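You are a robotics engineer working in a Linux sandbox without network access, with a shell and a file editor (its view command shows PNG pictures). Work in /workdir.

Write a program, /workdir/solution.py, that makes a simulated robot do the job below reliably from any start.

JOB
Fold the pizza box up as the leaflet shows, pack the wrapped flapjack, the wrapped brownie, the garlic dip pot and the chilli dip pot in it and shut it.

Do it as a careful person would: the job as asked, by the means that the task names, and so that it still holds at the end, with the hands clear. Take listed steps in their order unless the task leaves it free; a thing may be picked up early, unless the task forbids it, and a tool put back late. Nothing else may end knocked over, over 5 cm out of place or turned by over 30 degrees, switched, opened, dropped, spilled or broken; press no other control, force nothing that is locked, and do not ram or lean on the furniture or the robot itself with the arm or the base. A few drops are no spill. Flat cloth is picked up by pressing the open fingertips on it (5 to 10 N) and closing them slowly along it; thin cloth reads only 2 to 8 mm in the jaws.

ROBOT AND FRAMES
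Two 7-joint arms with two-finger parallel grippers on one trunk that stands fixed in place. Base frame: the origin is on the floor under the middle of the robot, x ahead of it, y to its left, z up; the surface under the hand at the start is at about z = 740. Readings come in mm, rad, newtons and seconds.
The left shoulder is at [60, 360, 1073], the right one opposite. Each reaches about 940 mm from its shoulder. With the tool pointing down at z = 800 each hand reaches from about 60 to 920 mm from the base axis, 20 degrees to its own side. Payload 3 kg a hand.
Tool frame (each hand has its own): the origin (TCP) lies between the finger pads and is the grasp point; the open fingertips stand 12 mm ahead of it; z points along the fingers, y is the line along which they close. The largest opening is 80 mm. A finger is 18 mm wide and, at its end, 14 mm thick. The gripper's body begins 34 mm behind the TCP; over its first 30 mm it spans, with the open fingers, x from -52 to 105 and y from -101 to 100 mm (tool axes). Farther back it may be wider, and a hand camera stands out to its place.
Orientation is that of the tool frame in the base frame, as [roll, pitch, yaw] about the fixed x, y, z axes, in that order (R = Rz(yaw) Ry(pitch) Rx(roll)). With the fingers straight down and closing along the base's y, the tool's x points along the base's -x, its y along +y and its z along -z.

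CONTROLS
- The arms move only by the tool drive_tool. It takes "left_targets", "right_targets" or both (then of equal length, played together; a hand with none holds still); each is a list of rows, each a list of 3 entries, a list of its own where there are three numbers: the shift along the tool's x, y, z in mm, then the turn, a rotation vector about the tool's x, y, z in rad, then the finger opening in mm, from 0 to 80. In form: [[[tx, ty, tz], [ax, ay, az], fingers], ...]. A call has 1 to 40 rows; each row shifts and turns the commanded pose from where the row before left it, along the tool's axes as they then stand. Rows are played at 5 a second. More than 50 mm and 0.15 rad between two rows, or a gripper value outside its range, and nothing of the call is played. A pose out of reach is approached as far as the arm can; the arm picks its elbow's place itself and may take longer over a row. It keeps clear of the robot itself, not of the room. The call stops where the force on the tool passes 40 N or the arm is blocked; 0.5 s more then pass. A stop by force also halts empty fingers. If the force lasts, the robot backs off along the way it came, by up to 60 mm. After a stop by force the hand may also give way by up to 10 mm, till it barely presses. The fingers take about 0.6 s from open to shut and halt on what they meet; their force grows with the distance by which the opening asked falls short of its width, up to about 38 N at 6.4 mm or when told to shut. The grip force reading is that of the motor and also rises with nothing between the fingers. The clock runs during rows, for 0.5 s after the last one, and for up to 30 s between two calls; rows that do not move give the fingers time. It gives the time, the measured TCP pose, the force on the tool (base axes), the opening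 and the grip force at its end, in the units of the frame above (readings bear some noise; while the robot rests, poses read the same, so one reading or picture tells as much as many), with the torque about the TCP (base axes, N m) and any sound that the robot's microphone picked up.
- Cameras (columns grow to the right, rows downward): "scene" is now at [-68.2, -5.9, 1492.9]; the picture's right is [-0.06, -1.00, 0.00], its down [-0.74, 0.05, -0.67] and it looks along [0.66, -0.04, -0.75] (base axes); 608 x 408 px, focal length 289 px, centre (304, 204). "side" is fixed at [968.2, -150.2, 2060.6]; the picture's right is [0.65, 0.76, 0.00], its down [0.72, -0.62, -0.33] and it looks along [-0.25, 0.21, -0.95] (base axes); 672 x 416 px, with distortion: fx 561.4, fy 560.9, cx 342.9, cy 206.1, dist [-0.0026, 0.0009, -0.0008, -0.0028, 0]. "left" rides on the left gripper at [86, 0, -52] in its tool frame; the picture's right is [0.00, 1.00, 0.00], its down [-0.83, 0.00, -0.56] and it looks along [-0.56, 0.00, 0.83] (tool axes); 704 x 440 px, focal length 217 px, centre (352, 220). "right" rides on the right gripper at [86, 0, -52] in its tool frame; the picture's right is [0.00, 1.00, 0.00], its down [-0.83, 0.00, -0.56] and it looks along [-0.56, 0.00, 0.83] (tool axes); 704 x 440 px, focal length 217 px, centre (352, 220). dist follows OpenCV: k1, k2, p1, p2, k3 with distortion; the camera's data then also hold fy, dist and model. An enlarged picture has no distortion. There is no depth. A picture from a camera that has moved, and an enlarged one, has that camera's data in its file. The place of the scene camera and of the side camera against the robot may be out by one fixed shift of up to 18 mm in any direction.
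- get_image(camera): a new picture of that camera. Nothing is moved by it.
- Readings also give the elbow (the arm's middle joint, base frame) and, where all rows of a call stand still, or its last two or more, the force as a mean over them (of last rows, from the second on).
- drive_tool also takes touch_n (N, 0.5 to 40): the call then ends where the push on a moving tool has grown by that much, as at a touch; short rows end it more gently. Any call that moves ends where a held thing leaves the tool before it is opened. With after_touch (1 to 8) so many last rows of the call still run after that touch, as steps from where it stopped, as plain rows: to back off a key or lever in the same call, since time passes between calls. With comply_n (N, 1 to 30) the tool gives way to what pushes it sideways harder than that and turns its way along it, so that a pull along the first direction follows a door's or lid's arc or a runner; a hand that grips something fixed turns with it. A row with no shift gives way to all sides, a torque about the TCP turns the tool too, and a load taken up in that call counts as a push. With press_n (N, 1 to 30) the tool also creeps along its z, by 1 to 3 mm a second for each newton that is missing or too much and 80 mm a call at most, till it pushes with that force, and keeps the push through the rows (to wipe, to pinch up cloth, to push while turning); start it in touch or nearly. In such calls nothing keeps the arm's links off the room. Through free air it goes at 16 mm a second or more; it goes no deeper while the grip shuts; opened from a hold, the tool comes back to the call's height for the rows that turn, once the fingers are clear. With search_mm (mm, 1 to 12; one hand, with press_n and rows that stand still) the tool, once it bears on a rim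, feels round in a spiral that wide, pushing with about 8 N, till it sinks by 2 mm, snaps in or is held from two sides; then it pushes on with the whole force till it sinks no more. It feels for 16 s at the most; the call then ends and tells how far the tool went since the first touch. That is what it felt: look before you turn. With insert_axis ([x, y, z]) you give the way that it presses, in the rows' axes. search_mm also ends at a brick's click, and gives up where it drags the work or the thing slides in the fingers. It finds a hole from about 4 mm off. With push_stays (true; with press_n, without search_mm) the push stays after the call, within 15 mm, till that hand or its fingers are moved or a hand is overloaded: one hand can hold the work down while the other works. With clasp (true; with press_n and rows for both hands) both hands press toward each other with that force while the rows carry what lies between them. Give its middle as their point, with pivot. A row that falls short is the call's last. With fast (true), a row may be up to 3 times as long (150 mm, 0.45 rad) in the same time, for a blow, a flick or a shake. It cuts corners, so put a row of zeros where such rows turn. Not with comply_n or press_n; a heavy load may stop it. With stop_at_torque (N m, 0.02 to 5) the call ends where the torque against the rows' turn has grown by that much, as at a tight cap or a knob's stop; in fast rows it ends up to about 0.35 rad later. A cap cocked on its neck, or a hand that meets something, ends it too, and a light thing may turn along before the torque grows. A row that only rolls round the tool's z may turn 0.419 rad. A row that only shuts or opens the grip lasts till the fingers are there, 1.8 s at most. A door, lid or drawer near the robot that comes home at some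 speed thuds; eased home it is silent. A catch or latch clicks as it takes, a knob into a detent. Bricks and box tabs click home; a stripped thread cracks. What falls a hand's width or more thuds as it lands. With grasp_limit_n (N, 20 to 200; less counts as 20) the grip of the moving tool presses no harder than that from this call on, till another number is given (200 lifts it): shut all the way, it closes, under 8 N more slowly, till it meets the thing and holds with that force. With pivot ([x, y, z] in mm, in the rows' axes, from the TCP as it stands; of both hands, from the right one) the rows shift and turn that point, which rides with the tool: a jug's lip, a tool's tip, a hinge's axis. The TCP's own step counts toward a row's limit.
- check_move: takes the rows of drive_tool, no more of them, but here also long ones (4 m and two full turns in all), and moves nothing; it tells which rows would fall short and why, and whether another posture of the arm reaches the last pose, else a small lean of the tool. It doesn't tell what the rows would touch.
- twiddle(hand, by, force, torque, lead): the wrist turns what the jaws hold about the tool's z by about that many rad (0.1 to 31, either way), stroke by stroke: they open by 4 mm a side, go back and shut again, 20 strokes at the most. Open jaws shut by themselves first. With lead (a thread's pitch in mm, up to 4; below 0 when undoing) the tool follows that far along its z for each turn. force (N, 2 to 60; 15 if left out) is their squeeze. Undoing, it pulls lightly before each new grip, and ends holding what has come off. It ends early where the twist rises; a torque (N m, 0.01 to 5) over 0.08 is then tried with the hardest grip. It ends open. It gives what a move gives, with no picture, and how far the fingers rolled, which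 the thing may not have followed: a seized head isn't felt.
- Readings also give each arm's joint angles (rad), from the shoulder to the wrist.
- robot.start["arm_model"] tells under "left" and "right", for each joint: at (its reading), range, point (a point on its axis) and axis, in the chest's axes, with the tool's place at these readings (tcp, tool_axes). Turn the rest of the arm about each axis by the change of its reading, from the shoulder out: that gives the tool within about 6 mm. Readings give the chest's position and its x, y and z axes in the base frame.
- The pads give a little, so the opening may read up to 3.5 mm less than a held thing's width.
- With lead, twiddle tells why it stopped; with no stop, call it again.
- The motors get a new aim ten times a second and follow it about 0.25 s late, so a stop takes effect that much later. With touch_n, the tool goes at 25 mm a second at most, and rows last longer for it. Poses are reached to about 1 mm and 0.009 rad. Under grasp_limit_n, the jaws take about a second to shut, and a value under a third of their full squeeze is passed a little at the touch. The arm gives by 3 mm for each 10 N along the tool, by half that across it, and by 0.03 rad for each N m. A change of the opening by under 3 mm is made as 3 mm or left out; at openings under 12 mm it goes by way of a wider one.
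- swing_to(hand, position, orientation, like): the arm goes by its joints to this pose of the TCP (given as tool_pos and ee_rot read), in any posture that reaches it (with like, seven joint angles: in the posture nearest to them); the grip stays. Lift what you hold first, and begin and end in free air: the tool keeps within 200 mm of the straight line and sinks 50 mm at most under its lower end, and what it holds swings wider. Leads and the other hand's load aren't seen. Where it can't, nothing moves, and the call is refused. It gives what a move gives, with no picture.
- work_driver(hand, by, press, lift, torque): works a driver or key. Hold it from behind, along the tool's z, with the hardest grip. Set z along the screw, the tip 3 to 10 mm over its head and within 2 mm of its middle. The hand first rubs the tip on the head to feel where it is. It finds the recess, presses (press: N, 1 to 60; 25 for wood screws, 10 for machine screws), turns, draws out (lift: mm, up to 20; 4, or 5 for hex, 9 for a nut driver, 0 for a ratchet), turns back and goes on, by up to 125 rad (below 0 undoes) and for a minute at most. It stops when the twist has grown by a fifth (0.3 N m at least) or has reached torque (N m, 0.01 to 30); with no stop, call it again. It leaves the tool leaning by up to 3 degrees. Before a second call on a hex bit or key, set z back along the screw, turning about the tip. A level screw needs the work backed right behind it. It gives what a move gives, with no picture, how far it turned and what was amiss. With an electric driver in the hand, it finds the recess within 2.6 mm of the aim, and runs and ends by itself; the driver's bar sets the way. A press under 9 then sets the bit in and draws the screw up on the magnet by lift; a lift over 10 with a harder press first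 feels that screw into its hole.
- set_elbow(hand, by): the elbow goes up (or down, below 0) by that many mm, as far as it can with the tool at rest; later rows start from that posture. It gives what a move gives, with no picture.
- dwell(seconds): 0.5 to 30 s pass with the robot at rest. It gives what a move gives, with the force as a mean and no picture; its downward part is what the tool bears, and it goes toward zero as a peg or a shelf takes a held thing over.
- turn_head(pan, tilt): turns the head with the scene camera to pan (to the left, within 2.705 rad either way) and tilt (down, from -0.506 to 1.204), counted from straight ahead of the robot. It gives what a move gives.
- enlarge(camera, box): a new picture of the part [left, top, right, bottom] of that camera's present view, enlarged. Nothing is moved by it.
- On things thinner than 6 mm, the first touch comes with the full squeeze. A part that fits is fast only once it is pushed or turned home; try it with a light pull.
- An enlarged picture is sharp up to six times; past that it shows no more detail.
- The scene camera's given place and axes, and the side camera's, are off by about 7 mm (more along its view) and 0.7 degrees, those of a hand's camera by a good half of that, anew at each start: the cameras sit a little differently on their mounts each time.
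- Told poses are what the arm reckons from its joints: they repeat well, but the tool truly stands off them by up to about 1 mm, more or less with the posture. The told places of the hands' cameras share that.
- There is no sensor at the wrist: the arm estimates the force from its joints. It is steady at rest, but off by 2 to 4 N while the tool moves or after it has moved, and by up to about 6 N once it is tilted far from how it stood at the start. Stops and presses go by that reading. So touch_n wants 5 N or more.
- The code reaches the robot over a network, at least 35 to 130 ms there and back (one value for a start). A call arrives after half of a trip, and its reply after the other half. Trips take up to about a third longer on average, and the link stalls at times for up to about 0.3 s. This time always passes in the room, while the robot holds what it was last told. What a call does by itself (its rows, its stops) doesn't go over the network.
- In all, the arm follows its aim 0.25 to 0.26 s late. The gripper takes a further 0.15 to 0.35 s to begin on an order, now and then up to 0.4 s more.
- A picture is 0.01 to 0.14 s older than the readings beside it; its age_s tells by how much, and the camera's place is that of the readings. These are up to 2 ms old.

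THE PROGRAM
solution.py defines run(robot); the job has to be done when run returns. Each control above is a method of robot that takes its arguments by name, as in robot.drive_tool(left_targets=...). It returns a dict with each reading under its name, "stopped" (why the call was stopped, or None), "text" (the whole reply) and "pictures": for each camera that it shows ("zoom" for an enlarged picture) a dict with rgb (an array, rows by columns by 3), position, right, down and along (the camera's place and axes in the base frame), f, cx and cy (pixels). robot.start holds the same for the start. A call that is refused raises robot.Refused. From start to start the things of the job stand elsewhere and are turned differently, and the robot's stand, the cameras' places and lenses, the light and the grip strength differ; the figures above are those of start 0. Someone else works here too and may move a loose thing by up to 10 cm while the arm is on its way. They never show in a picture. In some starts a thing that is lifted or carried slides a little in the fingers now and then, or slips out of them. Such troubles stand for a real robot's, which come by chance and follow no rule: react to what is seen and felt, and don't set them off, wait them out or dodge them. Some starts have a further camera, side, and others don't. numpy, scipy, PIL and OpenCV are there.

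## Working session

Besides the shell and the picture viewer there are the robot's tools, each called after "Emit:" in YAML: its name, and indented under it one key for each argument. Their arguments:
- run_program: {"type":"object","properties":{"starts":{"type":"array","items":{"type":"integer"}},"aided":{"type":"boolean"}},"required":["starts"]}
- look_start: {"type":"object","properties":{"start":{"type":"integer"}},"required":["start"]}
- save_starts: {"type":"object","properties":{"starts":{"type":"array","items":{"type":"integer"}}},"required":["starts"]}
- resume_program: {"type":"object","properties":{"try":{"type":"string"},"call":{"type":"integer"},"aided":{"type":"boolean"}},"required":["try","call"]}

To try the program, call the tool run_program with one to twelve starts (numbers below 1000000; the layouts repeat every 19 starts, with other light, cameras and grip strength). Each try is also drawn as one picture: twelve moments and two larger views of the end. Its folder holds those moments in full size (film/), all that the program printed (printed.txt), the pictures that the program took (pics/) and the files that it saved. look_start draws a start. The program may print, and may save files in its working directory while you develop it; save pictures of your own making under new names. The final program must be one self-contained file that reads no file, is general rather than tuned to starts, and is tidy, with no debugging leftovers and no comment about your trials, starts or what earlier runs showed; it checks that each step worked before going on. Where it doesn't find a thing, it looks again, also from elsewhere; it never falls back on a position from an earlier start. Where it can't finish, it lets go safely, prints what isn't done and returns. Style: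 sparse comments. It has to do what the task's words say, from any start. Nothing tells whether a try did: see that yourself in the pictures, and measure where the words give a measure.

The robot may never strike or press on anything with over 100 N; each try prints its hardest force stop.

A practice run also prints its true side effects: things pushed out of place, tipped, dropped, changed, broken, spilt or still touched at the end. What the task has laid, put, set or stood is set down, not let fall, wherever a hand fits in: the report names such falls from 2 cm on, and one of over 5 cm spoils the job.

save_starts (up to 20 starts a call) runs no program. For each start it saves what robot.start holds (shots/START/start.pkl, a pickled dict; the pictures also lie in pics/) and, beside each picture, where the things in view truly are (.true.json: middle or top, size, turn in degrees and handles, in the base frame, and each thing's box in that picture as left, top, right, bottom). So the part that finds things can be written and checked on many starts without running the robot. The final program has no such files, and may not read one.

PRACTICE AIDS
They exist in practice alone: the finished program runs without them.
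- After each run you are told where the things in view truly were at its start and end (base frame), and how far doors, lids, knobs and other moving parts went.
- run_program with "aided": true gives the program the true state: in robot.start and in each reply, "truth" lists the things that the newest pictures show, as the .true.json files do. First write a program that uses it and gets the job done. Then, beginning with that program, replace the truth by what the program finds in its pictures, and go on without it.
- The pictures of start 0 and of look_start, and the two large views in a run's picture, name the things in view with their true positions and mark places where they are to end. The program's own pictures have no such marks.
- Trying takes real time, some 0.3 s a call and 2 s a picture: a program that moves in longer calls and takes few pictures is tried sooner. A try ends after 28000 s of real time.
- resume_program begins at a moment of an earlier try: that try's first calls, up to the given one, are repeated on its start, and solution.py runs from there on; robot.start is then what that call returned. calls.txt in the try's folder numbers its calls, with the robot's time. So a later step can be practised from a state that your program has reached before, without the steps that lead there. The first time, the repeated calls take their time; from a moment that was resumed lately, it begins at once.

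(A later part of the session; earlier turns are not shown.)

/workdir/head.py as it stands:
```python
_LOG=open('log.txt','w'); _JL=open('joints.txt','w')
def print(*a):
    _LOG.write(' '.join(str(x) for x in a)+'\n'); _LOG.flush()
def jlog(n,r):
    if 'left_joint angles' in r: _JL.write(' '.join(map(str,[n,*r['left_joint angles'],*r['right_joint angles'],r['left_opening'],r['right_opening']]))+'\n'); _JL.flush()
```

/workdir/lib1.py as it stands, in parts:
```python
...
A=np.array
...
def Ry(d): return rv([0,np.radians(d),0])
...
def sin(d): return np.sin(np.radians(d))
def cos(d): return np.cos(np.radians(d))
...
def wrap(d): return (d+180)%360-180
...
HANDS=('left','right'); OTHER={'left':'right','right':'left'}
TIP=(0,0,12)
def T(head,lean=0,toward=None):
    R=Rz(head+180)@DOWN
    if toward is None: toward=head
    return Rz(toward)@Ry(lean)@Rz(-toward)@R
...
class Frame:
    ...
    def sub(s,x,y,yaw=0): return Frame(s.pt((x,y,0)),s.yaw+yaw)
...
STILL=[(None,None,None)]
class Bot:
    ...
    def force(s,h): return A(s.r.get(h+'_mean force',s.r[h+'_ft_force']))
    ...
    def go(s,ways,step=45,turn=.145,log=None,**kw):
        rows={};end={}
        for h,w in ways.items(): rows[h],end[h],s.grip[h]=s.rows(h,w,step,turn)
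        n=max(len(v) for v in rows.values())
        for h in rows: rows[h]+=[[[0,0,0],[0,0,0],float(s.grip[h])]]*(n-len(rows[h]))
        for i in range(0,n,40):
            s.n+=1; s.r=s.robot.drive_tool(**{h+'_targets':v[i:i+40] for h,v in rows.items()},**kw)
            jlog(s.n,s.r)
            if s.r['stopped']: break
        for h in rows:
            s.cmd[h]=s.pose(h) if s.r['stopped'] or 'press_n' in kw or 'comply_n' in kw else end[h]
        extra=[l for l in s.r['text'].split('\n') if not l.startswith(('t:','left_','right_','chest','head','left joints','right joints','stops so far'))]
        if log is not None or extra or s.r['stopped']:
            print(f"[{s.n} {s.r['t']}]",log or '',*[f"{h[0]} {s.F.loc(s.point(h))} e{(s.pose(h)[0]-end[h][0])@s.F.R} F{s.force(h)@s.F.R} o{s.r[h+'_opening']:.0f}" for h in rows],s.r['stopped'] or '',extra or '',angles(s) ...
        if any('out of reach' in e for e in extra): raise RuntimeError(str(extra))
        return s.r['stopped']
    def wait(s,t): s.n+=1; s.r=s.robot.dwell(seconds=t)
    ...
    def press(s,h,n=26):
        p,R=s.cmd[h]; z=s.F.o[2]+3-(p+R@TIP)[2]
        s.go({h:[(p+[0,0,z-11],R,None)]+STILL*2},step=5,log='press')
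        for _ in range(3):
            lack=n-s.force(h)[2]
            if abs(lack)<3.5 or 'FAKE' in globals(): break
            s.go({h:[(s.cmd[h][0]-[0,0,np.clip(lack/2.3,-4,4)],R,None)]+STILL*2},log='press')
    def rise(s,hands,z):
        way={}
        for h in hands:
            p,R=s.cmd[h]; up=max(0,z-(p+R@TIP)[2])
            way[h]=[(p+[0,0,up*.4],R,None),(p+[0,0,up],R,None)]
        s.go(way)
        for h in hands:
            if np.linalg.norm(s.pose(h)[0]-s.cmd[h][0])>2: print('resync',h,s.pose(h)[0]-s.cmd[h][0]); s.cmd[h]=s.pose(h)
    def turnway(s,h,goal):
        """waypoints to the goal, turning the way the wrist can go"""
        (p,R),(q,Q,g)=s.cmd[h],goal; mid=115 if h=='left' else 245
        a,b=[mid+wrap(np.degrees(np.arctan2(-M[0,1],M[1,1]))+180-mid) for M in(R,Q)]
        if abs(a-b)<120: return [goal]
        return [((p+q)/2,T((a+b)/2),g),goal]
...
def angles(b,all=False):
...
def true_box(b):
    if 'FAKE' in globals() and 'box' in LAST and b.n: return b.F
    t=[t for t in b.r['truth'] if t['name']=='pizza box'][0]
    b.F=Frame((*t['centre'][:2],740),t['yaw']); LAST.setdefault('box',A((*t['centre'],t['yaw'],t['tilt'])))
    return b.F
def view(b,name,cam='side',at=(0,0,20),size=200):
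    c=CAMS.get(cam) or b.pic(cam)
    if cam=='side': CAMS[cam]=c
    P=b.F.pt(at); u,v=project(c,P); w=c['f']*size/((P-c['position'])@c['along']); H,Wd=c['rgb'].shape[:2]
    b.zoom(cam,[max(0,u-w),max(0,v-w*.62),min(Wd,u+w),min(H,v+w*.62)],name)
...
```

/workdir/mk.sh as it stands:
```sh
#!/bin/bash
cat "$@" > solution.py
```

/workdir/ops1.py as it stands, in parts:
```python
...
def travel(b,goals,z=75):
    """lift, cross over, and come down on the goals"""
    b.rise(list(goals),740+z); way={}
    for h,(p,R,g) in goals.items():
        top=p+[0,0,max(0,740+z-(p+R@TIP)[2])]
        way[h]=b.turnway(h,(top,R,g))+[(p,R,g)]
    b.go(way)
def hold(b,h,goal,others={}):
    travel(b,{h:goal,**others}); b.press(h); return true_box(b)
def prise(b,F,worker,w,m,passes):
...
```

Emit:
run_program:
  starts: [13]
  aided: true

```text
start 13: the program ran to its end; ended at 57 s after 35 calls; force stops 0; side effects: pizza box left side is still touched; picture: runs/030_start13/film.png
truly, at the start (base frame, mm): pizza box middle [570.0, 191.0, 741.0], turned 60.0 degrees; wrapped flapjack middle [517.0, -102.0, 761.0], turned -93.0 degrees; pizza box inside top [569.0, 191.0, 743.0], turned 60.0 degrees; wrapped brownie middle [594.0, -107.0, 763.0], turned -93.0 degrees; garlic dip pot middle [439.0, -56.0, 765.0], turned -93.0 degrees; chilli dip pot middle [434.0, -140.0, 765.0], turned -93.0 degrees; small flame crown middle [515.0, -360.0, 757.0], turned -90.0 degrees; burner cap middle [595.0, -360.0, 748.0], turned -90.0 degrees; pizza box back wall middle [470.0, 249.0, 741.0], turned to 0.0 degrees (shut 90.0, open 0.0); pizza box left side middle [514.0, 95.0, 741.0], turned to 0.0 degrees (shut 90.0, open 0.0); green board middle [516.0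, -102.0, 745.0], turned -93.0 degrees; pizza box left back ear middle [415.0, 153.0, 741.0], turned to 0.0 degrees (shut 90.0, open 0.0); pizza box right side middle [626.0, 287.0, 741.0], turned to 0.0 degrees (shut 90.0, open 0.0); burner head middle [550.0, -470.0, 765.0], turned -90.0 degrees; pizza box right back ear middle [527.0, 345.0, 741.0], turned to 0.0 degrees (shut 90.0, open 0.0); pizza box front wall middle [671.0, 132.0, 741.0], turned to -0.0 degrees (shut 90.0, open 0.0)
truly, at the end (base frame, mm): pizza box middle [572.0, 191.0, 742.0], turned 60.0 degrees; wrapped flapjack middle [517.0, -102.0, 761.0], turned -93.0 degrees; pizza box inside top [570.0, 192.0, 743.0], turned 60.0 degrees; wrapped brownie middle [594.0, -107.0, 763.0], turned -93.0 degrees; garlic dip pot middle [439.0, -56.0, 765.0], turned -93.0 degrees; chilli dip pot middle [434.0, -140.0, 765.0], turned -93.0 degrees; pizza box left side middle [516.0, 95.0, 741.0], turned to -0.1 degrees (shut 90.0, open 0.0); pizza box right side middle [627.0, 287.0, 742.0], turned to 1.0 degrees (shut 90.0, open 0.0); pizza box left front ear middle [618.0, 36.0, 742.0], turned to 0.7 degrees (shut 90.0, open 0.0); pizza box right front ear middle [729.0, 228.0, 742.0], turned to -0.0 degrees (shut 90.0, open 0.0); pizza box front wall middle [672.0, 133.0, 742.0], turned to 0.7 degrees (shut 90.0, open 0.0); pizza box left back ear middle [416.0, 153.0, 742.0], turned to 0.5 degrees (shut 90.0, open 0.0); pizza box wall top middle [692.0, 122.0, 742.0], turned to -0.0 degrees (shut 90.0, open 0.0); pizza box right back ear middle [527.0, 345.0, 742.0], turned to -0.0 degrees (shut 90.0, open 0.0); pizza box inner wall middle [712.0, 110.0, 742.0], turned to -0.0 degrees (shut 90.0,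 open 0.0); green board middle [516.0, -102.0, 745.0], turned -93.0 degrees
truly, parts that move: pizza box back wall turns from 90 (shut) to 0 (open) degrees: 0 at the start, 0 to 1.7 on the way, 1 at the end; pizza box left side turns from 90 (shut) to 0 (open) degrees: 0 at the start, -0.1 to 8.4 on the way, -0.1 at the end; pizza box left back ear turns from 90 (shut) to 0 (open) degrees: 0 at the start, 0 to 0.5 on the way, 0.5 at the end; pizza box right side turns from 90 (shut) to 0 (open) degrees: 0 at the start, 0 to 1 on the way, 1 at the end; pizza box right back ear turns from 90 (shut) to 0 (open) degrees: 0 at the start, 0 to 0 on the way, -0 at the end; pizza box front wall turns from 90 (shut) to 0 (open) degrees: -0 at the start, -0 to 0.9 on the way, 0.7 at the end; pizza box left front ear turns from 90 (shut) to 0 (open) degrees: 0 at the start, 0 to 0.7 on the way, 0.7 at the end; pizza box right front ear turns from 90 (shut) to 0 (open) degrees: 0 at the start, 0 to 0 on the way, -0 at the end
```

```bash
cd /workdir && ./L 170
```

```text
[3 6.9] press r [-111.1  -30.4    4.6] e[ 0.9 -0.4 12.6] F[-5.9  2.  25.1] o0   
== side face 24
[5 10.2] push l [138.9 -29.6   0.4] e[6.3 0.4 2.4] F[15.2 -0.3  4. ] o0   
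[6 11.6] lift l [131.2 -30.2  11.8] e[-1.  -0.3  0.9] F[-0.5  1.4  1.2] o0   
(742.0, 0.0)
[7 12.9] lean l [129.4 -29.8  15.8] e[-1.6  0.2  1.4] F[-0.1  1.2  1.5] o0   
(742.0, 0.0)
[8 13.9] in l [126.6 -29.6  15.6] e[-0.4  0.4  1.2] F[0.2 2.8 1.7] o0   
(742.0, 0.0)
[9 14.9] in l [122.1 -30.1  15.7] e[-0.9 -0.1  1.3] F[2.5 1.2 1.6] o0   
(742.0, 0.0)
[10 16.2] in l [115.8 -29.8  16. ] e[-1.2  0.1  1.6] F[2.1 2.9 2.4] o0   
(742.0, 0.0)
[11 18.9] out l [150.  -30.5  43.9] e[ 0.3 -0.5  0.7] F[1.9 1.7 0.9] o0   
== pad edge 24
[13 22.3] push l [ 130.9 -112.4    0.4] e[5.6 0.4 2.4] F[13.1 -1.1  1.4] o80   
[14 23.6] lift l [ 130.5 -112.5   12.9] e[5.5 0.4 1.1] F[13.6 -2.3 -1.6] o80   (571.0, 191.0, 747.0, 60.0, 3) Ls=3.2 Bw=1.1
(753.0, 0.0)
[15 24.9] lean l [ 130.1 -112.6   19.6] e[5.6 0.2 2.2] F[10.2  0.7  0.6] o80   (571.0, 191.0, 749.0, 60.0, 5) Ls=4.9
(759.0, 0.1)
[16 26.0] in l [ 129.7 -112.5   20.1] e[9.2 0.3 2.7] F[17.5 -0.2  0.6] o80   
(759.0, 0.1)
[17 26.9] in l [ 129.  -113.    20.9] e[12.5 -0.2  3.5] F[21.7 -0.2  1.9] o80   
(760.0, 0.1)
[18 28.1] in l [ 127.3 -113.1   22.1] e[16.7 -0.2  4.8] F[29.9 -4.   1.8] o80   Fw=0.9
(761.0, 0.1)
[19 30.2] out l [ 143.3 -112.7   45.3] e[0.8 0.2 0.6] F[ 0.3  1.  -0.6] o80   (571.0, 191.0, 742.0, 60.0, 0) Ls=-0.1
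== pad face 42
[21 35.6] push l [ 90.7 -29.7   2.3] e[6.6 0.4 2.2] F[11.4  2.9  5.2] o80   Bw=-0.0
[22 37.1] lift l [ 91.2 -28.8  23.6] e[6.3 1.2 1.3] F[10.9  2.   0.9] o80   (571.0, 191.0, 747.0, 60.0, 3) Ls=3.2 Bw=1.0
(753.0, 0.0)
[23 38.7] lean l [100.1 -29.3  46. ] e[6.2 0.7 0.8] F[8.2 2.9 0.7] o80   (571.0, 191.0, 749.0, 60.0, 5) Ls=4.5
(758.0, 0.2)
[24 39.6] in l [ 99.6 -29.4  46.4] e[9.6 0.7 1.2] F[14.9  2.5  1.5] o80   
(758.0, 0.2)
[25 40.6] in l [ 99.2 -29.1  47.6] e[13.2  1.   2.5] F[18.4  2.2  1.8] o80   
(760.0, 0.2)
[26 41.8] in l [ 98.  -29.3  48.6] e[17.8  0.8  3.6] F[26.8  3.2  2.1] o80   Ls=5.4
(761.0, 0.2)
[27 43.9] out l [104.4 -29.7  60.8] e[-0.   0.3  0.2] F[ 1.2  1.4 -0.2] o80   (572.0, 191.0, 742.0, 60.0, 0) Ls=-0.1
== side face 40
[29 49.1] push l [138.9 -29.8   0.6] e[6.3 0.2 2.6] F[14.  -1.2  1.9] o0   
[30 50.5] lift l [137.6 -29.7  11.6] e[5.5 0.4 1.5] F[13.6  0.  -0.9] o0   (571.0, 191.0, 748.0, 60.0, 4) Ls=3.7
(755.0, 0.2)
[31 52.0] lean l [131.9 -29.2  13.7] e[2.2 0.8 1.3] F[4.3 2.7 0.4] o0   (571.0, 190.0, 751.0, 60.0, 6) Ls=5.9
(763.0, 0.5)
[32 53.0] in l [128.8 -29.5  13.4] e[3.1 0.5 1. ] F[6.3 1.8 0.4] o0   Rs=0.8
(766.0, 0.8)
[33 54.0] in l [124.  -29.4  12.8] e[2.3 0.6 0.4] F[5.5 1.3 1.1] o0   (571.0, 190.0, 754.0, 60.0, 8) Ls=7.8
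(770.0, 1.0)
[34 55.2] in l [123.6 -29.4  15.3] e[7.8 0.6 2.9] F[14.9  1.   1.4] o0   
(772.0, 1.0)
[35 57.3] out l [149.4 -29.9  43. ] e[0.2 0.1 0.9] F[1.9 1.8 1.3] o0   (572.0, 191.0, 742.0, 60.0, 0) Ls=-0.1
```

```bash
cd /workdir && cat > e4.py <<'EOF'
def fold(b,crease,worker,w,m,holdat,top,split,d=15,hold_s=4):
    holder=OTHER[worker]; at=(-8.5,40*m,12); R0=T(10*m); R1=Ry(20)@R0
    F=b.F.sub(*crease)
    F=hold(b,holder,F((*holdat,8),T(180,12),0),{worker:F((w+12,0,12),R0,80,at)}).sub(*crease)
    P=lambda a,r,R=R0,dz=0:F((r*cos(a),0,r*sin(a)+dz),R,80,at)
    b.go({worker:[P(0,w+6,dz=4),P(0,w+5,dz=-2),P(0,w,dz=-2),P(0,w-d,dz=-2)]+STILL},step=5,log='push')
    way=[]
    for a in np.arange(3,47,3.5):
        e=w*A([cos(a),sin(a)])-d*A([cos(a),sin(a)*.6])
        way.append(F((e[0],0,e[1]),R0,80,at))
        if split and len(way)==3: b.go({worker:way},log=f'lift {a}'); way=[]
    b.go({worker:way},log='lift')
    b.go({worker:[P(35,w+2),P(20,w+8),P(0,w+6,dz=4)]},step=12,log='off')
    r=w-7
    way=[P(0,w-3,dz=2)]+[P(a,w-4,Ry(k)@R0,-6) for a,k in((20,0),(29,4),(40,10),(52,16))]+[P(a,r,R1) for a in np.linspace(62,top,7)]
    b.go({worker:way},log='over'); b.wait(hold_s); print(angles(b))
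    b.go({worker:[P(a,r,R1) for a in np.linspace(top-15,65,4)]+[F((r+5,0,w),R1,80,at)]},log='back')
def run(robot):
    b=Bot(robot); true_box(b)
    fold(b,(91.5,-72,0),'left',39.3,-1,(-111,0),140,True)
    fold(b,(-91.5,-72,180),'right',39.3,1,(-111,-50),140,False)
    b.rise(HANDS,880); print(angles(b,True))
EOF
./mk.sh head.py lib1.py ops1.py e4.py && python3 fake.py 13
```

```text
!! call 4 fold:201<run:215 l: err 0 j2 0.84 hh,ha,aa,table [ 48.   7. -14.  24.]
!! call 5 fold:206<run:215 l: err 0 j2 0.87 hh,ha,aa,table [ 48.  10. -14.  24.]
!! call 6 fold:206<run:215 l: err 0 j2 0.88 hh,ha,aa,table [ 48.  14. -13.  24.]
!! call 7 fold:206<run:215 l: err 0 j2 0.90 hh,ha,aa,table [ 47.  19. -14.  24.]
!! call 8 fold:206<run:215 l: err 0 j2 0.91 hh,ha,aa,table [ 45.  22. -16.  24.]
!! call 9 fold:207<run:215 l: err 0 j2 0.92 hh,ha,aa,table [ 45.  26. -17.  24.]
!! call 10 fold:208<run:215 l: err 0 j2 0.86 hh,ha,aa,table [ 53.  21. -10.  24.]
!! call 11 fold:211<run:215 l: err 0 j2 0.85 hh,ha,aa,table [26. 15. -5. 24.]
13 time 48 calls 21
```

```bash
cd /workdir && sed -i 's/T(180,12),0),{worker/T(180,18),0),{worker/; s/(-111,0),140/(-128,0),140/; s/(-111,-50),140/(-128,-50),140/' e4.py && ./mk.sh head.py lib1.py ops1.py e4.py && python3 fake.py 13
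```

```text
13 time 47 calls 21
```

Emit:
run_program:
  starts: [13]
  aided: true

```text
start 13: the program ran to its end; ended at 49 s after 25 calls; force stops 3, the hardest at 40 N; side effects: none; picture: runs/031_start13/film.png
truly, at the start (base frame, mm): pizza box middle [570.0, 191.0, 741.0], turned 60.0 degrees; wrapped flapjack middle [517.0, -102.0, 761.0], turned -93.0 degrees; pizza box inside top [569.0, 191.0, 743.0], turned 60.0 degrees; wrapped brownie middle [594.0, -107.0, 763.0], turned -93.0 degrees; garlic dip pot middle [439.0, -56.0, 765.0], turned -93.0 degrees; chilli dip pot middle [434.0, -140.0, 765.0], turned -93.0 degrees; small flame crown middle [515.0, -360.0, 757.0], turned -90.0 degrees; burner cap middle [595.0, -360.0, 748.0], turned -90.0 degrees; pizza box back wall middle [470.0, 249.0, 741.0], turned to 0.0 degrees (shut 90.0, open 0.0); pizza box left side middle [514.0, 95.0, 741.0], turned to 0.0 degrees (shut 90.0, open 0.0); green board middle [516.0, -102.0, 745.0], turned -93.0 degrees; pizza box left back ear middle [415.0, 153.0, 741.0], turned to 0.0 degrees (shut 90.0, open 0.0); pizza box right side middle [626.0, 287.0, 741.0], turned to 0.0 degrees (shut 90.0, open 0.0); burner head middle [550.0, -470.0, 765.0], turned -90.0 degrees; pizza box right back ear middle [527.0, 345.0, 741.0], turned to 0.0 degrees (shut 90.0, open 0.0); pizza box front wall middle [671.0, 132.0, 741.0], turned to -0.0 degrees (shut 90.0, open 0.0)
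truly, at the end (base frame, mm): pizza box middle [569.0, 194.0, 742.0], turned 61.0 degrees; wrapped flapjack middle [517.0, -102.0, 761.0], turned -93.0 degrees; pizza box inside top [567.0, 195.0, 743.0], turned 61.0 degrees; wrapped brownie middle [594.0, -107.0, 763.0], turned -93.0 degrees; garlic dip pot middle [439.0, -56.0, 765.0], turned -93.0 degrees; chilli dip pot middle [434.0, -140.0, 765.0], turned -93.0 degrees; pizza box left front ear middle [616.0, 40.0, 742.0], turned to 0.3 degrees (shut 90.0, open 0.0); pizza box right side middle [623.0, 291.0, 742.0], turned to 0.3 degrees (shut 90.0, open 0.0); pizza box front wall middle [670.0, 137.0, 742.0], turned to 0.0 degrees (shut 90.0, open 0.0); pizza box left side middle [514.0, 97.0, 742.0], turned to 0.1 degrees (shut 90.0, open 0.0); pizza box right front ear middle [726.0, 233.0, 742.0], turned to 0.1 degrees (shut 90.0, open 0.0); green board middle [516.0, -102.0, 745.0], turned -93.0 degrees; pizza box wall top middle [690.0, 126.0, 742.0], turned to 0.0 degrees (shut 90.0, open 0.0); pizza box inner wall middle [709.0, 115.0, 742.0], turned to 0.0 degrees (shut 90.0, open 0.0); pizza box back wall middle [468.0, 251.0, 742.0], turned to 0.0 degrees (shut 90.0, open 0.0); pizza box right back ear middle [523.0, 348.0, 742.0], turned to 0.0 degrees (shut 90.0, open 0.0)
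truly, parts that move: pizza box back wall turns from 90 (shut) to 0 (open) degrees: 0 at the start, 0 to 0 on the way, 0 at the end; pizza box left side turns from 90 (shut) to 0 (open) degrees: 0 at the start, 0 to 0.1 on the way, 0.1 at the end; pizza box left back ear turns from 90 (shut) to 0 (open) degrees: 0 at the start, 0 to 0 on the way, 0 at the end; pizza box right side turns from 90 (shut) to 0 (open) degrees: 0 at the start, 0 to 0.3 on the way, 0.3 at the end; pizza box right back ear turns from 90 (shut) to 0 (open) degrees: 0 at the start, 0 to 0 on the way, 0 at the end; pizza box front wall turns from 90 (shut) to 0 (open) degrees: -0 at the start, -0 to -0 on the way, 0 at the end; pizza box right front ear turns from 90 (shut) to 0 (open) degrees: 0 at the start, 0 to 0.1 on the way, 0.1 at the end; pizza box wall top turns from 90 (shut) to 0 (open) degrees: -0 at the start, -0 to -0 on the way, 0 at the end
```

```bash
cd /workdir && ./L 170
```

```text
[3 7.2] press r [-35.4 -72.2   5.8] e[ 1.  -0.2 13.8] F[-6.7  3.8 22.4] o0   (572.0, 192.0, 741.0, 60.0, 0)
[4 8.4] press r [-35.4 -72.2   5.7] e[ 1.  -0.2 15.2] F[-6.7  2.9 25.5] o0   
[5 10.8] push l [ 129.5 -113.     0.6] e[12.1 -0.1  2.6] F[0.8 1.  1.2] o80 stopped in row 9 (right hand): the force on the tool passed its limit at 40 N (the readings ar
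[6 12.0] lift 10.0 l [ 117.2 -112.6    4.9] e[ 0.3  0.3 -0.4] F[0.4 1.4 0.1] o80   (563.0, 181.0, 742.0, 59.0, 0)
[7 13.2] lift 20.5 l [ 116.2 -113.     9.9] e[ 0.5 -0.1 -0.7] F[0.7 1.  0. ] o80   
[8 14.3] lift 31.0 l [ 114.1 -112.4   14.9] e[ 0.3  0.5 -0.7] F[1.5 2.6 0.6] o80   
[9 15.5] lift 41.5 l [ 112.  -112.8   19.7] e[ 0.9  0.1 -0.4] F[-0.3  2.  -1.1] o80   
[10 16.3] lift l [ 110.3 -112.3   20.2] e[ 0.1  0.5 -1.2] F[1.1 2.3 1. ] o80   
[11 18.1] off l [ 139.1 -112.     3.3] e[ 0.8  0.9 -0.7] F[ 2.  -0.5  0. ] o80   
[12 21.1] over l [  68.5 -113.1   19.5] e[ 0.5 -0.2 -0.8] F[2.2 0.9 1.9] o80   

[14 27.4] back l [ 131.  -112.5   38.6] e[ 0.9  0.4 -0.2] F[1.8 1.4 1. ] o80   
resync right [-1.1 -1.2 15.6]
[17 32.1] press l [ 36.8 -22.9   5.6] e[ 0.2 -0.8 13.6] F[-3.8 11.5 34.4] o0   (565.0, 182.0, 741.0, 59.0, 0)
[18 33.3] press l [ 36.8 -23.    5.7] e[ 0.3 -0.9 10.1] F[-2.2  7.7 25. ] o0   
[19 35.3] push r [-134.1 -113.8    0.5] e[-16.9  -1.    2.5] F[-0.1  0.  -0.7] o79 stopped in row 8 (right hand): the force on the tool passed its limit at 40 N (the read
[20 36.2] lift r [-124.7 -114.2    1.5] e[-14.6  -1.3 -19.9] F[ 1.   0.7 -0.6] o79 stopped in row 2 (left hand): the force on the tool passed its limit at 40 N (the readi
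[21 38.0] off r [-138.4 -113.2    3.9] e[-0.2 -0.3 -0.1] F[-1.1  0.9  0.9] o79   
[22 41.0] over r [ -68.9 -113.8   19.5] e[-0.8 -1.  -0.8] F[ 1.1 -0.1  0.1] o79   

[24 47.2] back r [-130.7 -113.4   38.1] e[-0.6 -0.5 -0.7] F[ 2.1  0.3 -0.6] o79   
resync left [ 1.4  1.  10.2]
(569.0, 194.0, 742.0, 61.0, 0) Lfe=0.3 Rs=0.3 Fw=0.0 Ls=0.1 Rfe=0.1 Top=0.0 In=0.0 Bw=0.0 Rbe=0.0
```

```bash
cd /workdir && python3 - <<'EOF'
s=open('lib1.py').read()
s=s.replace("""o{s.r[h+'_opening']:.0f}" for h in rows],""","""o{s.r[h+'_opening']:.0f}" for h in rows],*[f"({h[0]} F{s.force(h)@s.F.R})" for h in HANDS if h not in rows and np.linalg.norm(s.force(h))>7],""")
s=s.replace("s.r['stopped'] or '',extra or '',angles(s))","(s.r['stopped'] or '')[:90],extra or '',angles(s))")
s=s.replace("s.go({h:[(p+[0,0,z-11],R,None)]+STILL*2},step=5,log='press')","s.go({h:[(p+[0,0,z-n/2.4],R,None)]+STILL*2},step=5,log='press')")
open('lib1.py','w').write(s)
s=open('ops1.py').read()
s=s.replace("def hold(b,h,goal,others={}):\n    travel(b,{h:goal,**others}); b.press(h)","def hold(b,h,goal,others={},n=26):\n    travel(b,{h:goal,**others}); b.press(h,n)")
open('ops1.py','w').write(s)
EOF
cat > e4.py <<'EOF'
def fold(b,crease,worker,w,m,holdat,top,split,N=20,hold_s=4):
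    holder=OTHER[worker]; at=(-8.5,40*m,12); R0=T(10*m); R1=Ry(20)@R0
    F=b.F.sub(*crease)
    F=hold(b,holder,F((*holdat,8),T(180,18),0),{worker:F((w+12,0,12),R0,80,at)},17).sub(*crease)
    P=lambda a,r,R=R0,dz=0:F((r*cos(a),0,r*sin(a)+dz),R,80,at)
    d=6
    b.go({worker:[P(0,w+6,dz=4),P(0,w+5,dz=-2),P(0,w,dz=-2),P(0,w-d,dz=-2)]+STILL},step=5,log='push')
    for _ in range(4):
        lack=N-(b.force(worker)@F.R)[0]
        if lack<2 or 'FAKE' in globals(): break
        d+=min(3,lack/2.2)
        if b.go({worker:[P(0,w-d,dz=-2)]+STILL*2},log=f'push {d:.1f}'): return
    way=[]
    for a in np.arange(3,47,3.5):
        e=w*A([cos(a),sin(a)])-d*A([cos(a),sin(a)*.6])
        way.append(F((e[0],0,e[1]),R0,80,at))
        if split and len(way)==3: b.go({worker:way},log=f'lift {a}'); way=[]
    b.go({worker:way},log='lift')
    b.go({worker:[P(35,w+2),P(20,w+8),P(0,w+6,dz=4)]},step=12,log='off')
    r=w-7
    way=[P(0,w-3,dz=2)]+[P(a,w-4,Ry(k)@R0,-6) for a,k in((20,0),(29,4),(40,10),(52,16))]+[P(a,r,R1) for a in np.linspace(62,top,7)]
    b.go({worker:way},log='over'); b.wait(hold_s); print(angles(b))
    b.go({worker:[P(a,r,R1) for a in np.linspace(top-15,65,4)]+[F((r+5,0,w),R1,80,at)]},log='back')
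def run(robot):
    b=Bot(robot); true_box(b)
    fold(b,(91.5,-72,0),'left',39.3,-1,(-128,0),140,True)
    fold(b,(-91.5,-72,180),'right',39.3,1,(-128,-50),140,False)
    b.rise(HANDS,880); print(angles(b,True))
EOF
./mk.sh head.py lib1.py ops1.py e4.py && python3 fake.py 13
```

```text
13 time 46 calls 21
```

Emit:
run_program:
  starts: [13]
  aided: true

```text
start 13: the program ran to its end; ended at 55 s after 29 calls; force stops 0; side effects: none; picture: runs/032_start13/film.png
truly, at the start (base frame, mm): pizza box middle [570.0, 191.0, 741.0], turned 60.0 degrees; wrapped flapjack middle [517.0, -102.0, 761.0], turned -93.0 degrees; pizza box inside top [569.0, 191.0, 743.0], turned 60.0 degrees; wrapped brownie middle [594.0, -107.0, 763.0], turned -93.0 degrees; garlic dip pot middle [439.0, -56.0, 765.0], turned -93.0 degrees; chilli dip pot middle [434.0, -140.0, 765.0], turned -93.0 degrees; small flame crown middle [515.0, -360.0, 757.0], turned -90.0 degrees; burner cap middle [595.0, -360.0, 748.0], turned -90.0 degrees; pizza box back wall middle [470.0, 249.0, 741.0], turned to 0.0 degrees (shut 90.0, open 0.0); pizza box left side middle [514.0, 95.0, 741.0], turned to 0.0 degrees (shut 90.0, open 0.0); green board middle [516.0, -102.0, 745.0], turned -93.0 degrees; pizza box left back ear middle [415.0, 153.0, 741.0], turned to 0.0 degrees (shut 90.0, open 0.0); pizza box right side middle [626.0, 287.0, 741.0], turned to 0.0 degrees (shut 90.0, open 0.0); burner head middle [550.0, -470.0, 765.0], turned -90.0 degrees; pizza box right back ear middle [527.0, 345.0, 741.0], turned to 0.0 degrees (shut 90.0, open 0.0); pizza box front wall middle [671.0, 132.0, 741.0], turned to -0.0 degrees (shut 90.0, open 0.0)
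truly, at the end (base frame, mm): pizza box middle [574.0, 192.0, 742.0], turned 62.0 degrees; wrapped flapjack middle [517.0, -102.0, 761.0], turned -93.0 degrees; pizza box inside top [573.0, 193.0, 743.0], turned 62.0 degrees; wrapped brownie middle [594.0, -107.0, 763.0], turned -93.0 degrees; garlic dip pot middle [439.0, -56.0, 765.0], turned -93.0 degrees; chilli dip pot middle [434.0, -140.0, 765.0], turned -93.0 degrees; pizza box right side middle [620.0, 277.0, 761.0], turned to 77.4 degrees (shut 90.0, open 0.0); pizza box left front ear middle [625.0, 39.0, 742.0], turned to -0.0 degrees (shut 90.0, open 0.0); pizza box right front ear middle [723.0, 221.0, 760.0], turned to -1.4 degrees (shut 90.0, open 0.0); pizza box front wall middle [677.0, 137.0, 742.0], turned to 1.1 degrees (shut 90.0, open 0.0); pizza box left side middle [522.0, 94.0, 742.0], turned to 1.9 degrees (shut 90.0, open 0.0); pizza box wall top middle [697.0, 126.0, 742.0], turned to -0.0 degrees (shut 90.0, open 0.0); pizza box right back ear middle [518.0, 332.0, 760.0], turned to -1.4 degrees (shut 90.0, open 0.0); pizza box back wall middle [472.0, 248.0, 742.0], turned to 0.0 degrees (shut 90.0, open 0.0); green board middle [516.0, -102.0, 745.0], turned -93.0 degrees; pizza box inner wall middle [717.0, 116.0, 743.0], turned to -0.0 degrees (shut 90.0, open 0.0)
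truly, parts that move: pizza box back wall turns from 90 (shut) to 0 (open) degrees: 0 at the start, 0 to 0.5 on the way, 0 at the end; pizza box left side turns from 90 (shut) to 0 (open) degrees: 0 at the start, 0 to 17.9 on the way, 1.9 at the end; pizza box left back ear turns from 90 (shut) to 0 (open) degrees: 0 at the start, 0 to 0 on the way, -0 at the end; pizza box right side turns from 90 (shut) to 0 (open) degrees: 0 at the start, 0 to 135 on the way, 77.4 at the end; pizza box right back ear turns from 90 (shut) to 0 (open) degrees: 0 at the start, -1.5 to 0 on the way, -1.4 at the end; pizza box front wall turns from 90 (shut) to 0 (open) degrees: -0 at the start, -0 to 1.2 on the way, 1.1 at the end; pizza box right front ear turns from 90 (shut) to 0 (open) degrees: 0 at the start, -1.5 to 0 on the way, -1.4 at the end; pizza box wall top turns from 90 (shut) to 0 (open) degrees: -0 at the start, -0 to -0 on the way, -0 at the end
```

```bash
cd /workdir && ./L 190
```

```text
[3 7.0] press r [-35.6 -72.2   6. ] e[ 0.8 -0.2 10.1] F[-1.7  1.9 14.8] o0   (572.0, 192.0, 741.0, 60.0, 0)
[4 9.2] push l [ 130.9 -112.8    0.3] e[4.6 0.1 2.3] F[10.6  1.2  3.5] o80 (r F[-4.   2.8 16.1])   
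[5 10.4] push 9.0 l [ 130.  -112.4    0.3] e[6.7 0.5 2.3] F[13.6  2.1  3. ] o80 (r F[-5.4  2.8 16.2])   
[6 11.6] push 11.9 l [ 128.8 -112.     0.4] e[8.3 0.9 2.4] F[17.1  3.2  2.7] o80 (r F[-7.3  2.9 17.3])   (571.0, 190.0, 741.0, 60.0, 0)
[7 12.8] push 13.2 l [ 128.2 -111.8    0.4] e[9.  1.1 2.4] F[18.5  2.6  1.9] o80 (r F[-8.6  3.1 17.6])   
[8 14.0] lift 10.0 l [ 127.4 -111.7    5.4] e[ 8.6  1.2 -0. ] F[18.6  1.3 -1.9] o80 (r F[-10.    3.1  18.1])   Rs=7.5
[9 15.2] lift 20.5 l [ 126.3 -111.1   10.5] e[ 8.8  1.8 -0.5] F[19.   0.8 -3.2] o80 (r F[-10.8   3.3  18.5])   Rs=15.0
[10 16.4] lift 31.0 l [ 123.8 -111.2   17.6] e[8.4 1.7 1.4] F[18.9  1.8  1. ] o80 (r F[-10.5   3.   18. ])   (570.0, 188.0, 741.0, 60.0, 0) Rs=24.3
[11 17.5] lift 41.5 l [ 111.7 -112.9   21.6] e[-0.8 -0.   0.8] F[0.5 2.4 1.4] o80 (r F[-5.   1.5 15.6])   (571.0, 190.0, 741.0, 60.0, 0) Rs=6.5
[12 18.3] lift l [ 110.9 -112.9   22.8] e[-0.5 -0.   0.6] F[0.8 0.6 2.6] o80 (r F[-4.5  1.3 15.1])   
[13 20.1] off l [ 137.2 -112.8    4.5] e[-1.   0.   0.5] F[0.2 2.3 0.2] o80 (r F[-4.3  1.3 15.4])   
[14 23.1] over l [  70.  -113.1   24. ] e[ 1.9 -0.2  3.7] F[ 7.5 -0.2  4.4] o80 (r F[-5.7  1.7 15.9])   Rs=134.5
Rfe=-1.5 Rbe=-1.5
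[16 29.2] back l [ 129.2 -112.7   39.1] e[-0.9  0.1  0.3] F[-0.1  0.8  0.8] o80 (r F[-5.4  1.3 15.9])   Rs=77.5
[19 33.7] press l [ 36.2 -22.4   5.5] e[-0.4 -0.4  9.6] F[-3.4  8.8 20.9] o0   
[20 34.9] press l [ 36.2 -22.5   5.5] e[-0.3 -0.5  7.9] F[-2.2  6.5 18.2] o0   
[21 37.1] push r [-130.4 -114.1    0.5] e[-4.1 -1.2  2.5] F[-12.4  -0.3   8.9] o80 (l F[ 0.5  3.7 16. ])   
[22 38.3] push 9.0 r [-128.3 -115.1    0.4] e[-5.  -2.2  2.4] F[-15.8  -1.6   9.3] o80 (l F[ 2.8  3.8 16.4])   (573.0, 191.0, 741.0, 61.0, 0)
[23 39.5] push 10.9 r [-128.  -115.2    0.4] e[-6.6 -2.3  2.4] F[-19.8  -0.9  10.9] o80 (l F[ 3.7  3.6 16.1])   
[24 42.7] lift r [-120.9 -115.5   18.5] e[-7.7 -2.6 -4.7] F[-13.7  -4.7  -3.7] o80 (l F[10.   4.7 16.2])   (575.0, 195.0, 744.0, 62.0, 1) Ls=17.9
[25 44.5] off r [-138.6 -112.     4. ] e[-0.4  0.8  0. ] F[ 0.9 -0.1  1.4] o80 (l F[ 5.6  3.8 19. ])   (575.0, 193.0, 741.0, 62.0, 0) Fw=1.2 Ls=1.9
[26 47.4] over r [ -69.5 -112.    19.8] e[-1.3  0.9 -0.5] F[1.6 0.6 0.1] o80 (l F[ 5.3  2.7 17.9])   

[28 53.7] back r [-131.3 -112.4   39. ] e[-1.1  0.4  0.2] F[ 1.7  0.6 -0.9] o80 (l F[ 5.2  3.1 18.6])   
(574.0, 192.0, 742.0, 62.0, 0) Rs=77.4 Lfe=-0.0 Rfe=-1.4 Fw=1.1 Ls=1.9 Top=-0.0 Rbe=-1.4 Bw=0.0 In=-0.0
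```

```bash
cd /workdir && cat > ops2.py <<'EOF'
FINGER=A([[x*(8.7+.04*k),y*(14+.22*k),12-k] for x in(1,-1) for y in(1,-1) for k in range(0,46,3)])
def part(b,name): return ([t['now'] for t in b.r['truth'] if t['name']=='pizza box '+name] or [None])[0]
def travel(b,goals,z=75):
    """lift, cross over, and come down on the goals"""
    b.rise(list(goals),740+z); way={}
    for h,(p,R,g) in goals.items():
        top=p+[0,0,max(0,740+z-(p+R@TIP)[2])]
        way[h]=b.turnway(h,(top,R,g))+[(p,R,g)]
    b.go(way)
def hold(b,h,goal,others={},n=20,z=75):
    travel(b,{h:goal,**others},z); b.press(h,n); return true_box(b)
def prise(b,F,worker,w,m,N,top,da=3.5):
    at=(-8.5,40*m,12); R0=T(10*m); d=N/2.6
    P=lambda x,z:F((x,0,z),R0,80,at)
    b.go({worker:[P(w+6,4),P(w+5,-2),P(w,-2),P(w-d,-2)]+STILL},step=5,log='push')
    for _ in range(4):
        lack=N-(b.force(worker)@F.R)[0]
        if lack<2 or 'FAKE' in globals(): break
        d+=min(4,lack/1.7)
        b.go({worker:[P(w-d,-2)]+STILL*2},log=f'push {d:.1f}')
    b.go({worker:[P((w-d)*cos(a),(w-.6*d)*sin(a)) for a in np.arange(da,top+.1,da)]},log='lift')
    return d
def fold(b,crease,worker,w,m,holdat,top,hold_s=4):
    """crease: x, y, heading in the box frame"""
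    holder=OTHER[worker]; at=(-8.5,40*m,12); R0=T(10*m); R1=Ry(20)@R0
    F=b.F.sub(*crease)
    F=hold(b,holder,F((holdat,0,8),T(180,18),0),{worker:F((w+12,0,12),R0,80,at)}).sub(*crease)
    P=lambda a,r,R=R0,dz=0:F((r*cos(a),0,r*sin(a)+dz),R,80,at)
    d=prise(b,F,worker,w,m,20,35)
    b.go({worker:[P(25,w),P(15,w+6),P(0,w+6,dz=3)]},step=12,log='off')
    r=w-7; d*=.7
    way=[P(0,w+1,dz=-1),P(0,w-d/2,dz=-1),P(0,w-d,dz=-1)]+[P(a,w-d,dz=-1) for a in (6,12,18)]+[P(a,w-e,Ry(k)@R0,dz) for a,k,e,dz in((26,2,d,-3),(34,6,d*.8,-5),(43,11,5,-6),(52,16,4,-6))]+[P(a,r,R1) for a in np.linspace(62,top,7)]
    b.go({worker:way},log='over'); b.wait(hold_s)
    b.go({worker:[P(a,r,R1) for a in np.linspace(top-15,65,4)]+[F((r+5,0,w),R1,80,at)]},log='back')
def ear(b,F,worker,e,top=160,hold=4):
    """F: origin at the foot of the ear's crease, x outward; the ear points along e*y"""
    R=T(90*e,20); H=(FINGER-TIP)@R.T; H=H[H[:,2]<24]
    def P(a,gap=0):
        d=A([-sin(a),e*cos(a)]); n=A([cos(a),e*sin(a)]); off=-(H[:,:2]@n).min()+1.4+gap
        return F((*(A([6,0])+33*d+off*n),16),R,0)
    travel(b,{worker:P(0,10)},65)
    b.go({worker:[P(a) for a in np.linspace(0,top,9)]},log='ear'); b.wait(hold); print(angles(b))
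    b.go({worker:[P(top-20),P(top-45),P(top-70,3)]},log='back')
def carry(b,h,goal,side=1,Y=0,head=90):
    """pinch a side wall and slide the box to the goal"""
    F=true_box(b); W=lambda F,g,z=16,x=91.5:F((side*x,Y,z),T(head),g)
    travel(b,{h:W(F,40,x=95)},80)
    b.go({h:[W(F,0,x=93)]+STILL*2},log='pinch')
    turn=wrap(goal.yaw-F.yaw); k=int(abs(turn)/8)+2
    b.go({h:[W(Frame(F.o+(goal.o-F.o)*u,F.yaw+turn*u),0) for u in np.linspace(0,1,k)]},step=25,log='carry')
    b.go({h:[W(goal,40)]+STILL*2},log='open'); b.F=goal; b.rise([h],740+80); true_box(b)
def sides(b):
    true_box(b)
    fold(b,(91.5,-72,0),'left',39.3,-1,-116,140)
    fold(b,(-91.5,-72,180),'right',39.3,1,-116,140)
    b.rise(HANDS,880)
def ears(b):
    for worker,e in (('left',1),('right',-1)):
        F=true_box(b)
        F=hold(b,OTHER[worker],F((0,-45*e,8),T(-90*e,12),0),{worker:F((0,140*e,75),T(90*e,20),0)},12)
        ear(b,F.sub(91.5,93.3*e),worker,e); ear(b,F.sub(-91.5,93.3*e,180),worker,-e)
def front(b,h='right'):
    w=83.5; F=true_box(b); at=(-8.5,40,12); E=F.sub(15,-96.5,-90)
    E=hold(b,OTHER[h],F((0,40,8),T(90,15),0),{h:E((w+12,0,12),T(10),80,at)},18).sub(15,-96.5,-90)
    prise(b,E,h,w,1,9,52,3.25)
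    b.go({h:[E((w*cos(a)+x,0,w*sin(a)+z),T(10),80,at) for a,x,z in((42,0,0),(30,8,0),(25,25,0))]},step=15,log='off')
    F=true_box(b).sub(0,-96.5,90); R=T(90); s=np.sign((R@[0,1,0])[0])
    def P(v,z,lean=25,g=0,back=0): return F((v,0,z),Ry(-lean)@R,g,(0,s*(g/2+back),12))
    travel(b,{h:P(-100,16,back=14)},45)
    way=[P(-72,16,back=14)]+[P(-83*cos(a)+6.5,83*sin(a)-19.5,back=14) for a in (35,45,55,65,78)]+[P(v,z,back=14) for v,z in((0,66),(14,66),(28,58))]
    b.go({h:way},step=12,log='up'); view(b,'v1')
    for v,z,lean in((28,44,25),(32,33,20),(27,24,14),(19,17,7),(12,14,3)):
        b.go({h:[P(v,z,lean,(v+1.5)/cos(lean))]+STILL},step=6,log='down')
        if z==33: view(b,'v2')
    b.go({h:[F((3.4,0,14),R,0)]+STILL*3},log='pinch'); print(b.r['right_finger_force'])
    b.go({h:[F((3.4,0,14),R,30)]+STILL*3},log='open')
    b.rise([h],860); view(b,'v3')
EOF
cat > e4.py <<'EOF'
def run(robot):
    b=Bot(robot); true_box(b)
    sides(b); print('== sides done',b.n)
    b.go({'right':[(A([480,-200,900.]),T(270),0)]})
    carry(b,'left',Frame((520,170,740),15))
    print('== turned',b.n)
    ears(b); print('== ears done',b.n); view(b,'v0')
    front(b); print(angles(b,True))
EOF
./mk.sh head.py lib1.py ops2.py e4.py && python3 fake.py 7
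```

```text
!! call 12 prise:137<fold:151<sides:177 r: err 0 j2 0.40 hh,ha,aa,table [66. 77.  0. 17.]
!! call 13 prise:143<fold:151<sides:177 r: err 0 j2 0.42 hh,ha,aa,table [62. 63. -6. 17.]
!! call 14 fold:152<sides:177<run:202 r: err 0 j2 0.48 hh,ha,aa,table [71. 71.  2. 17.]
!! call 15 fold:155<sides:177<run:202 r: err 0 j2 0.42 hh,ha,aa,table [37. 70. -4. 17.]
!! call 16 fold:156<sides:177<run:202 r: err 0 j2 0.50 hh,ha,aa,table [45. 73.  1. 17.]
!! call 34 ear:164<ears:183<run:206 l: err 0 j4 0.30 hh,ha,aa,table [ 60.  73. -11.  32.]
!! call 35 ear:165<ears:183<run:206 l: err 0 j4 0.42 hh,ha,aa,table [66. 77. -0. 32.]
!! call 37 travel:131<hold:133<ears:182 l: err 0 j4 0.40 r: err 0 j4 1.08 hh,ha,aa,table [79. 91.  4. 42.]
!! call 41 ear:164<ears:183<run:206 r: err 0 j2 0.72 hh,ha,aa,table [ 60.  75. -31.  32.]
!! call 42 ear:165<ears:183<run:206 r: err 0 j2 0.83 hh,ha,aa,table [ 66.  80. -26.  32.]
!! call 43 rise:92<travel:127<ear:163 r: err 0 j2 0.90 hh,ha,aa,table [93. 72.  3. 32.]
!! call 45 ear:164<ears:183<run:206 r: err 0 j4 0.78 hh,ha,aa,table [ 59.  36. -10.  32.]
!! call 46 ear:165<ears:183<run:206 r: err 0 j4 0.97 hh,ha,aa,table [ 65.  45. -11.  32.]
!! call 47 rise:92<travel:127<hold:133 l: err 0 j4 0.52 r: err 0 j4 0.91 hh,ha,aa,table [86. 77.  2. 58.]
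!! call 51 prise:143<front:187<run:207 r: err 0 j2 0.89 hh,ha,aa,table [115.  72.   2.  23.]
!! call 52 front:188<run:207 r: err 0 j2 0.97 hh,ha,aa,table [120.  77.   5.  23.]
!! call 55 front:193<run:207 r: err 0 j2 1.02 hh,ha,aa,table [42. -3. -7.  9.]
!! call 56 front:195<run:207 r: err 0 j2 1.02 hh,ha,aa,table [ 37.   2. -14.  23.]
!! call 57 front:195<run:207 r: err 0 j2 0.99 hh,ha,aa,table [ 19.  14. -28.  23.]
!! call 58 front:195<run:207 r: err 0 j2 0.97 hh,ha,aa,table [ 10.  23. -33.  23.]
!! call 59 front:195<run:207 r: err 0 j2 0.95 hh,ha,aa,table [  3.  25. -32.  23.]
!! call 60 front:195<run:207 r: err 0 j2 0.94 hh,ha,aa,table [  2.  22. -28.  23.]
!! call 61 front:197<run:207 r: err 0 j2 0.94 hh,ha,aa,table [  4.  19. -25.  23.]
!! call 62 front:198<run:207 r: err 0 j2 0.95 hh,ha,aa,table [  4.  19. -21.  23.]
!! call 63 rise:92<front:199<run:207 r: err 0 j2 1.04 hh,ha,aa,table [ 11. -36.  -9.  23.]
7 time 137 calls 63
```

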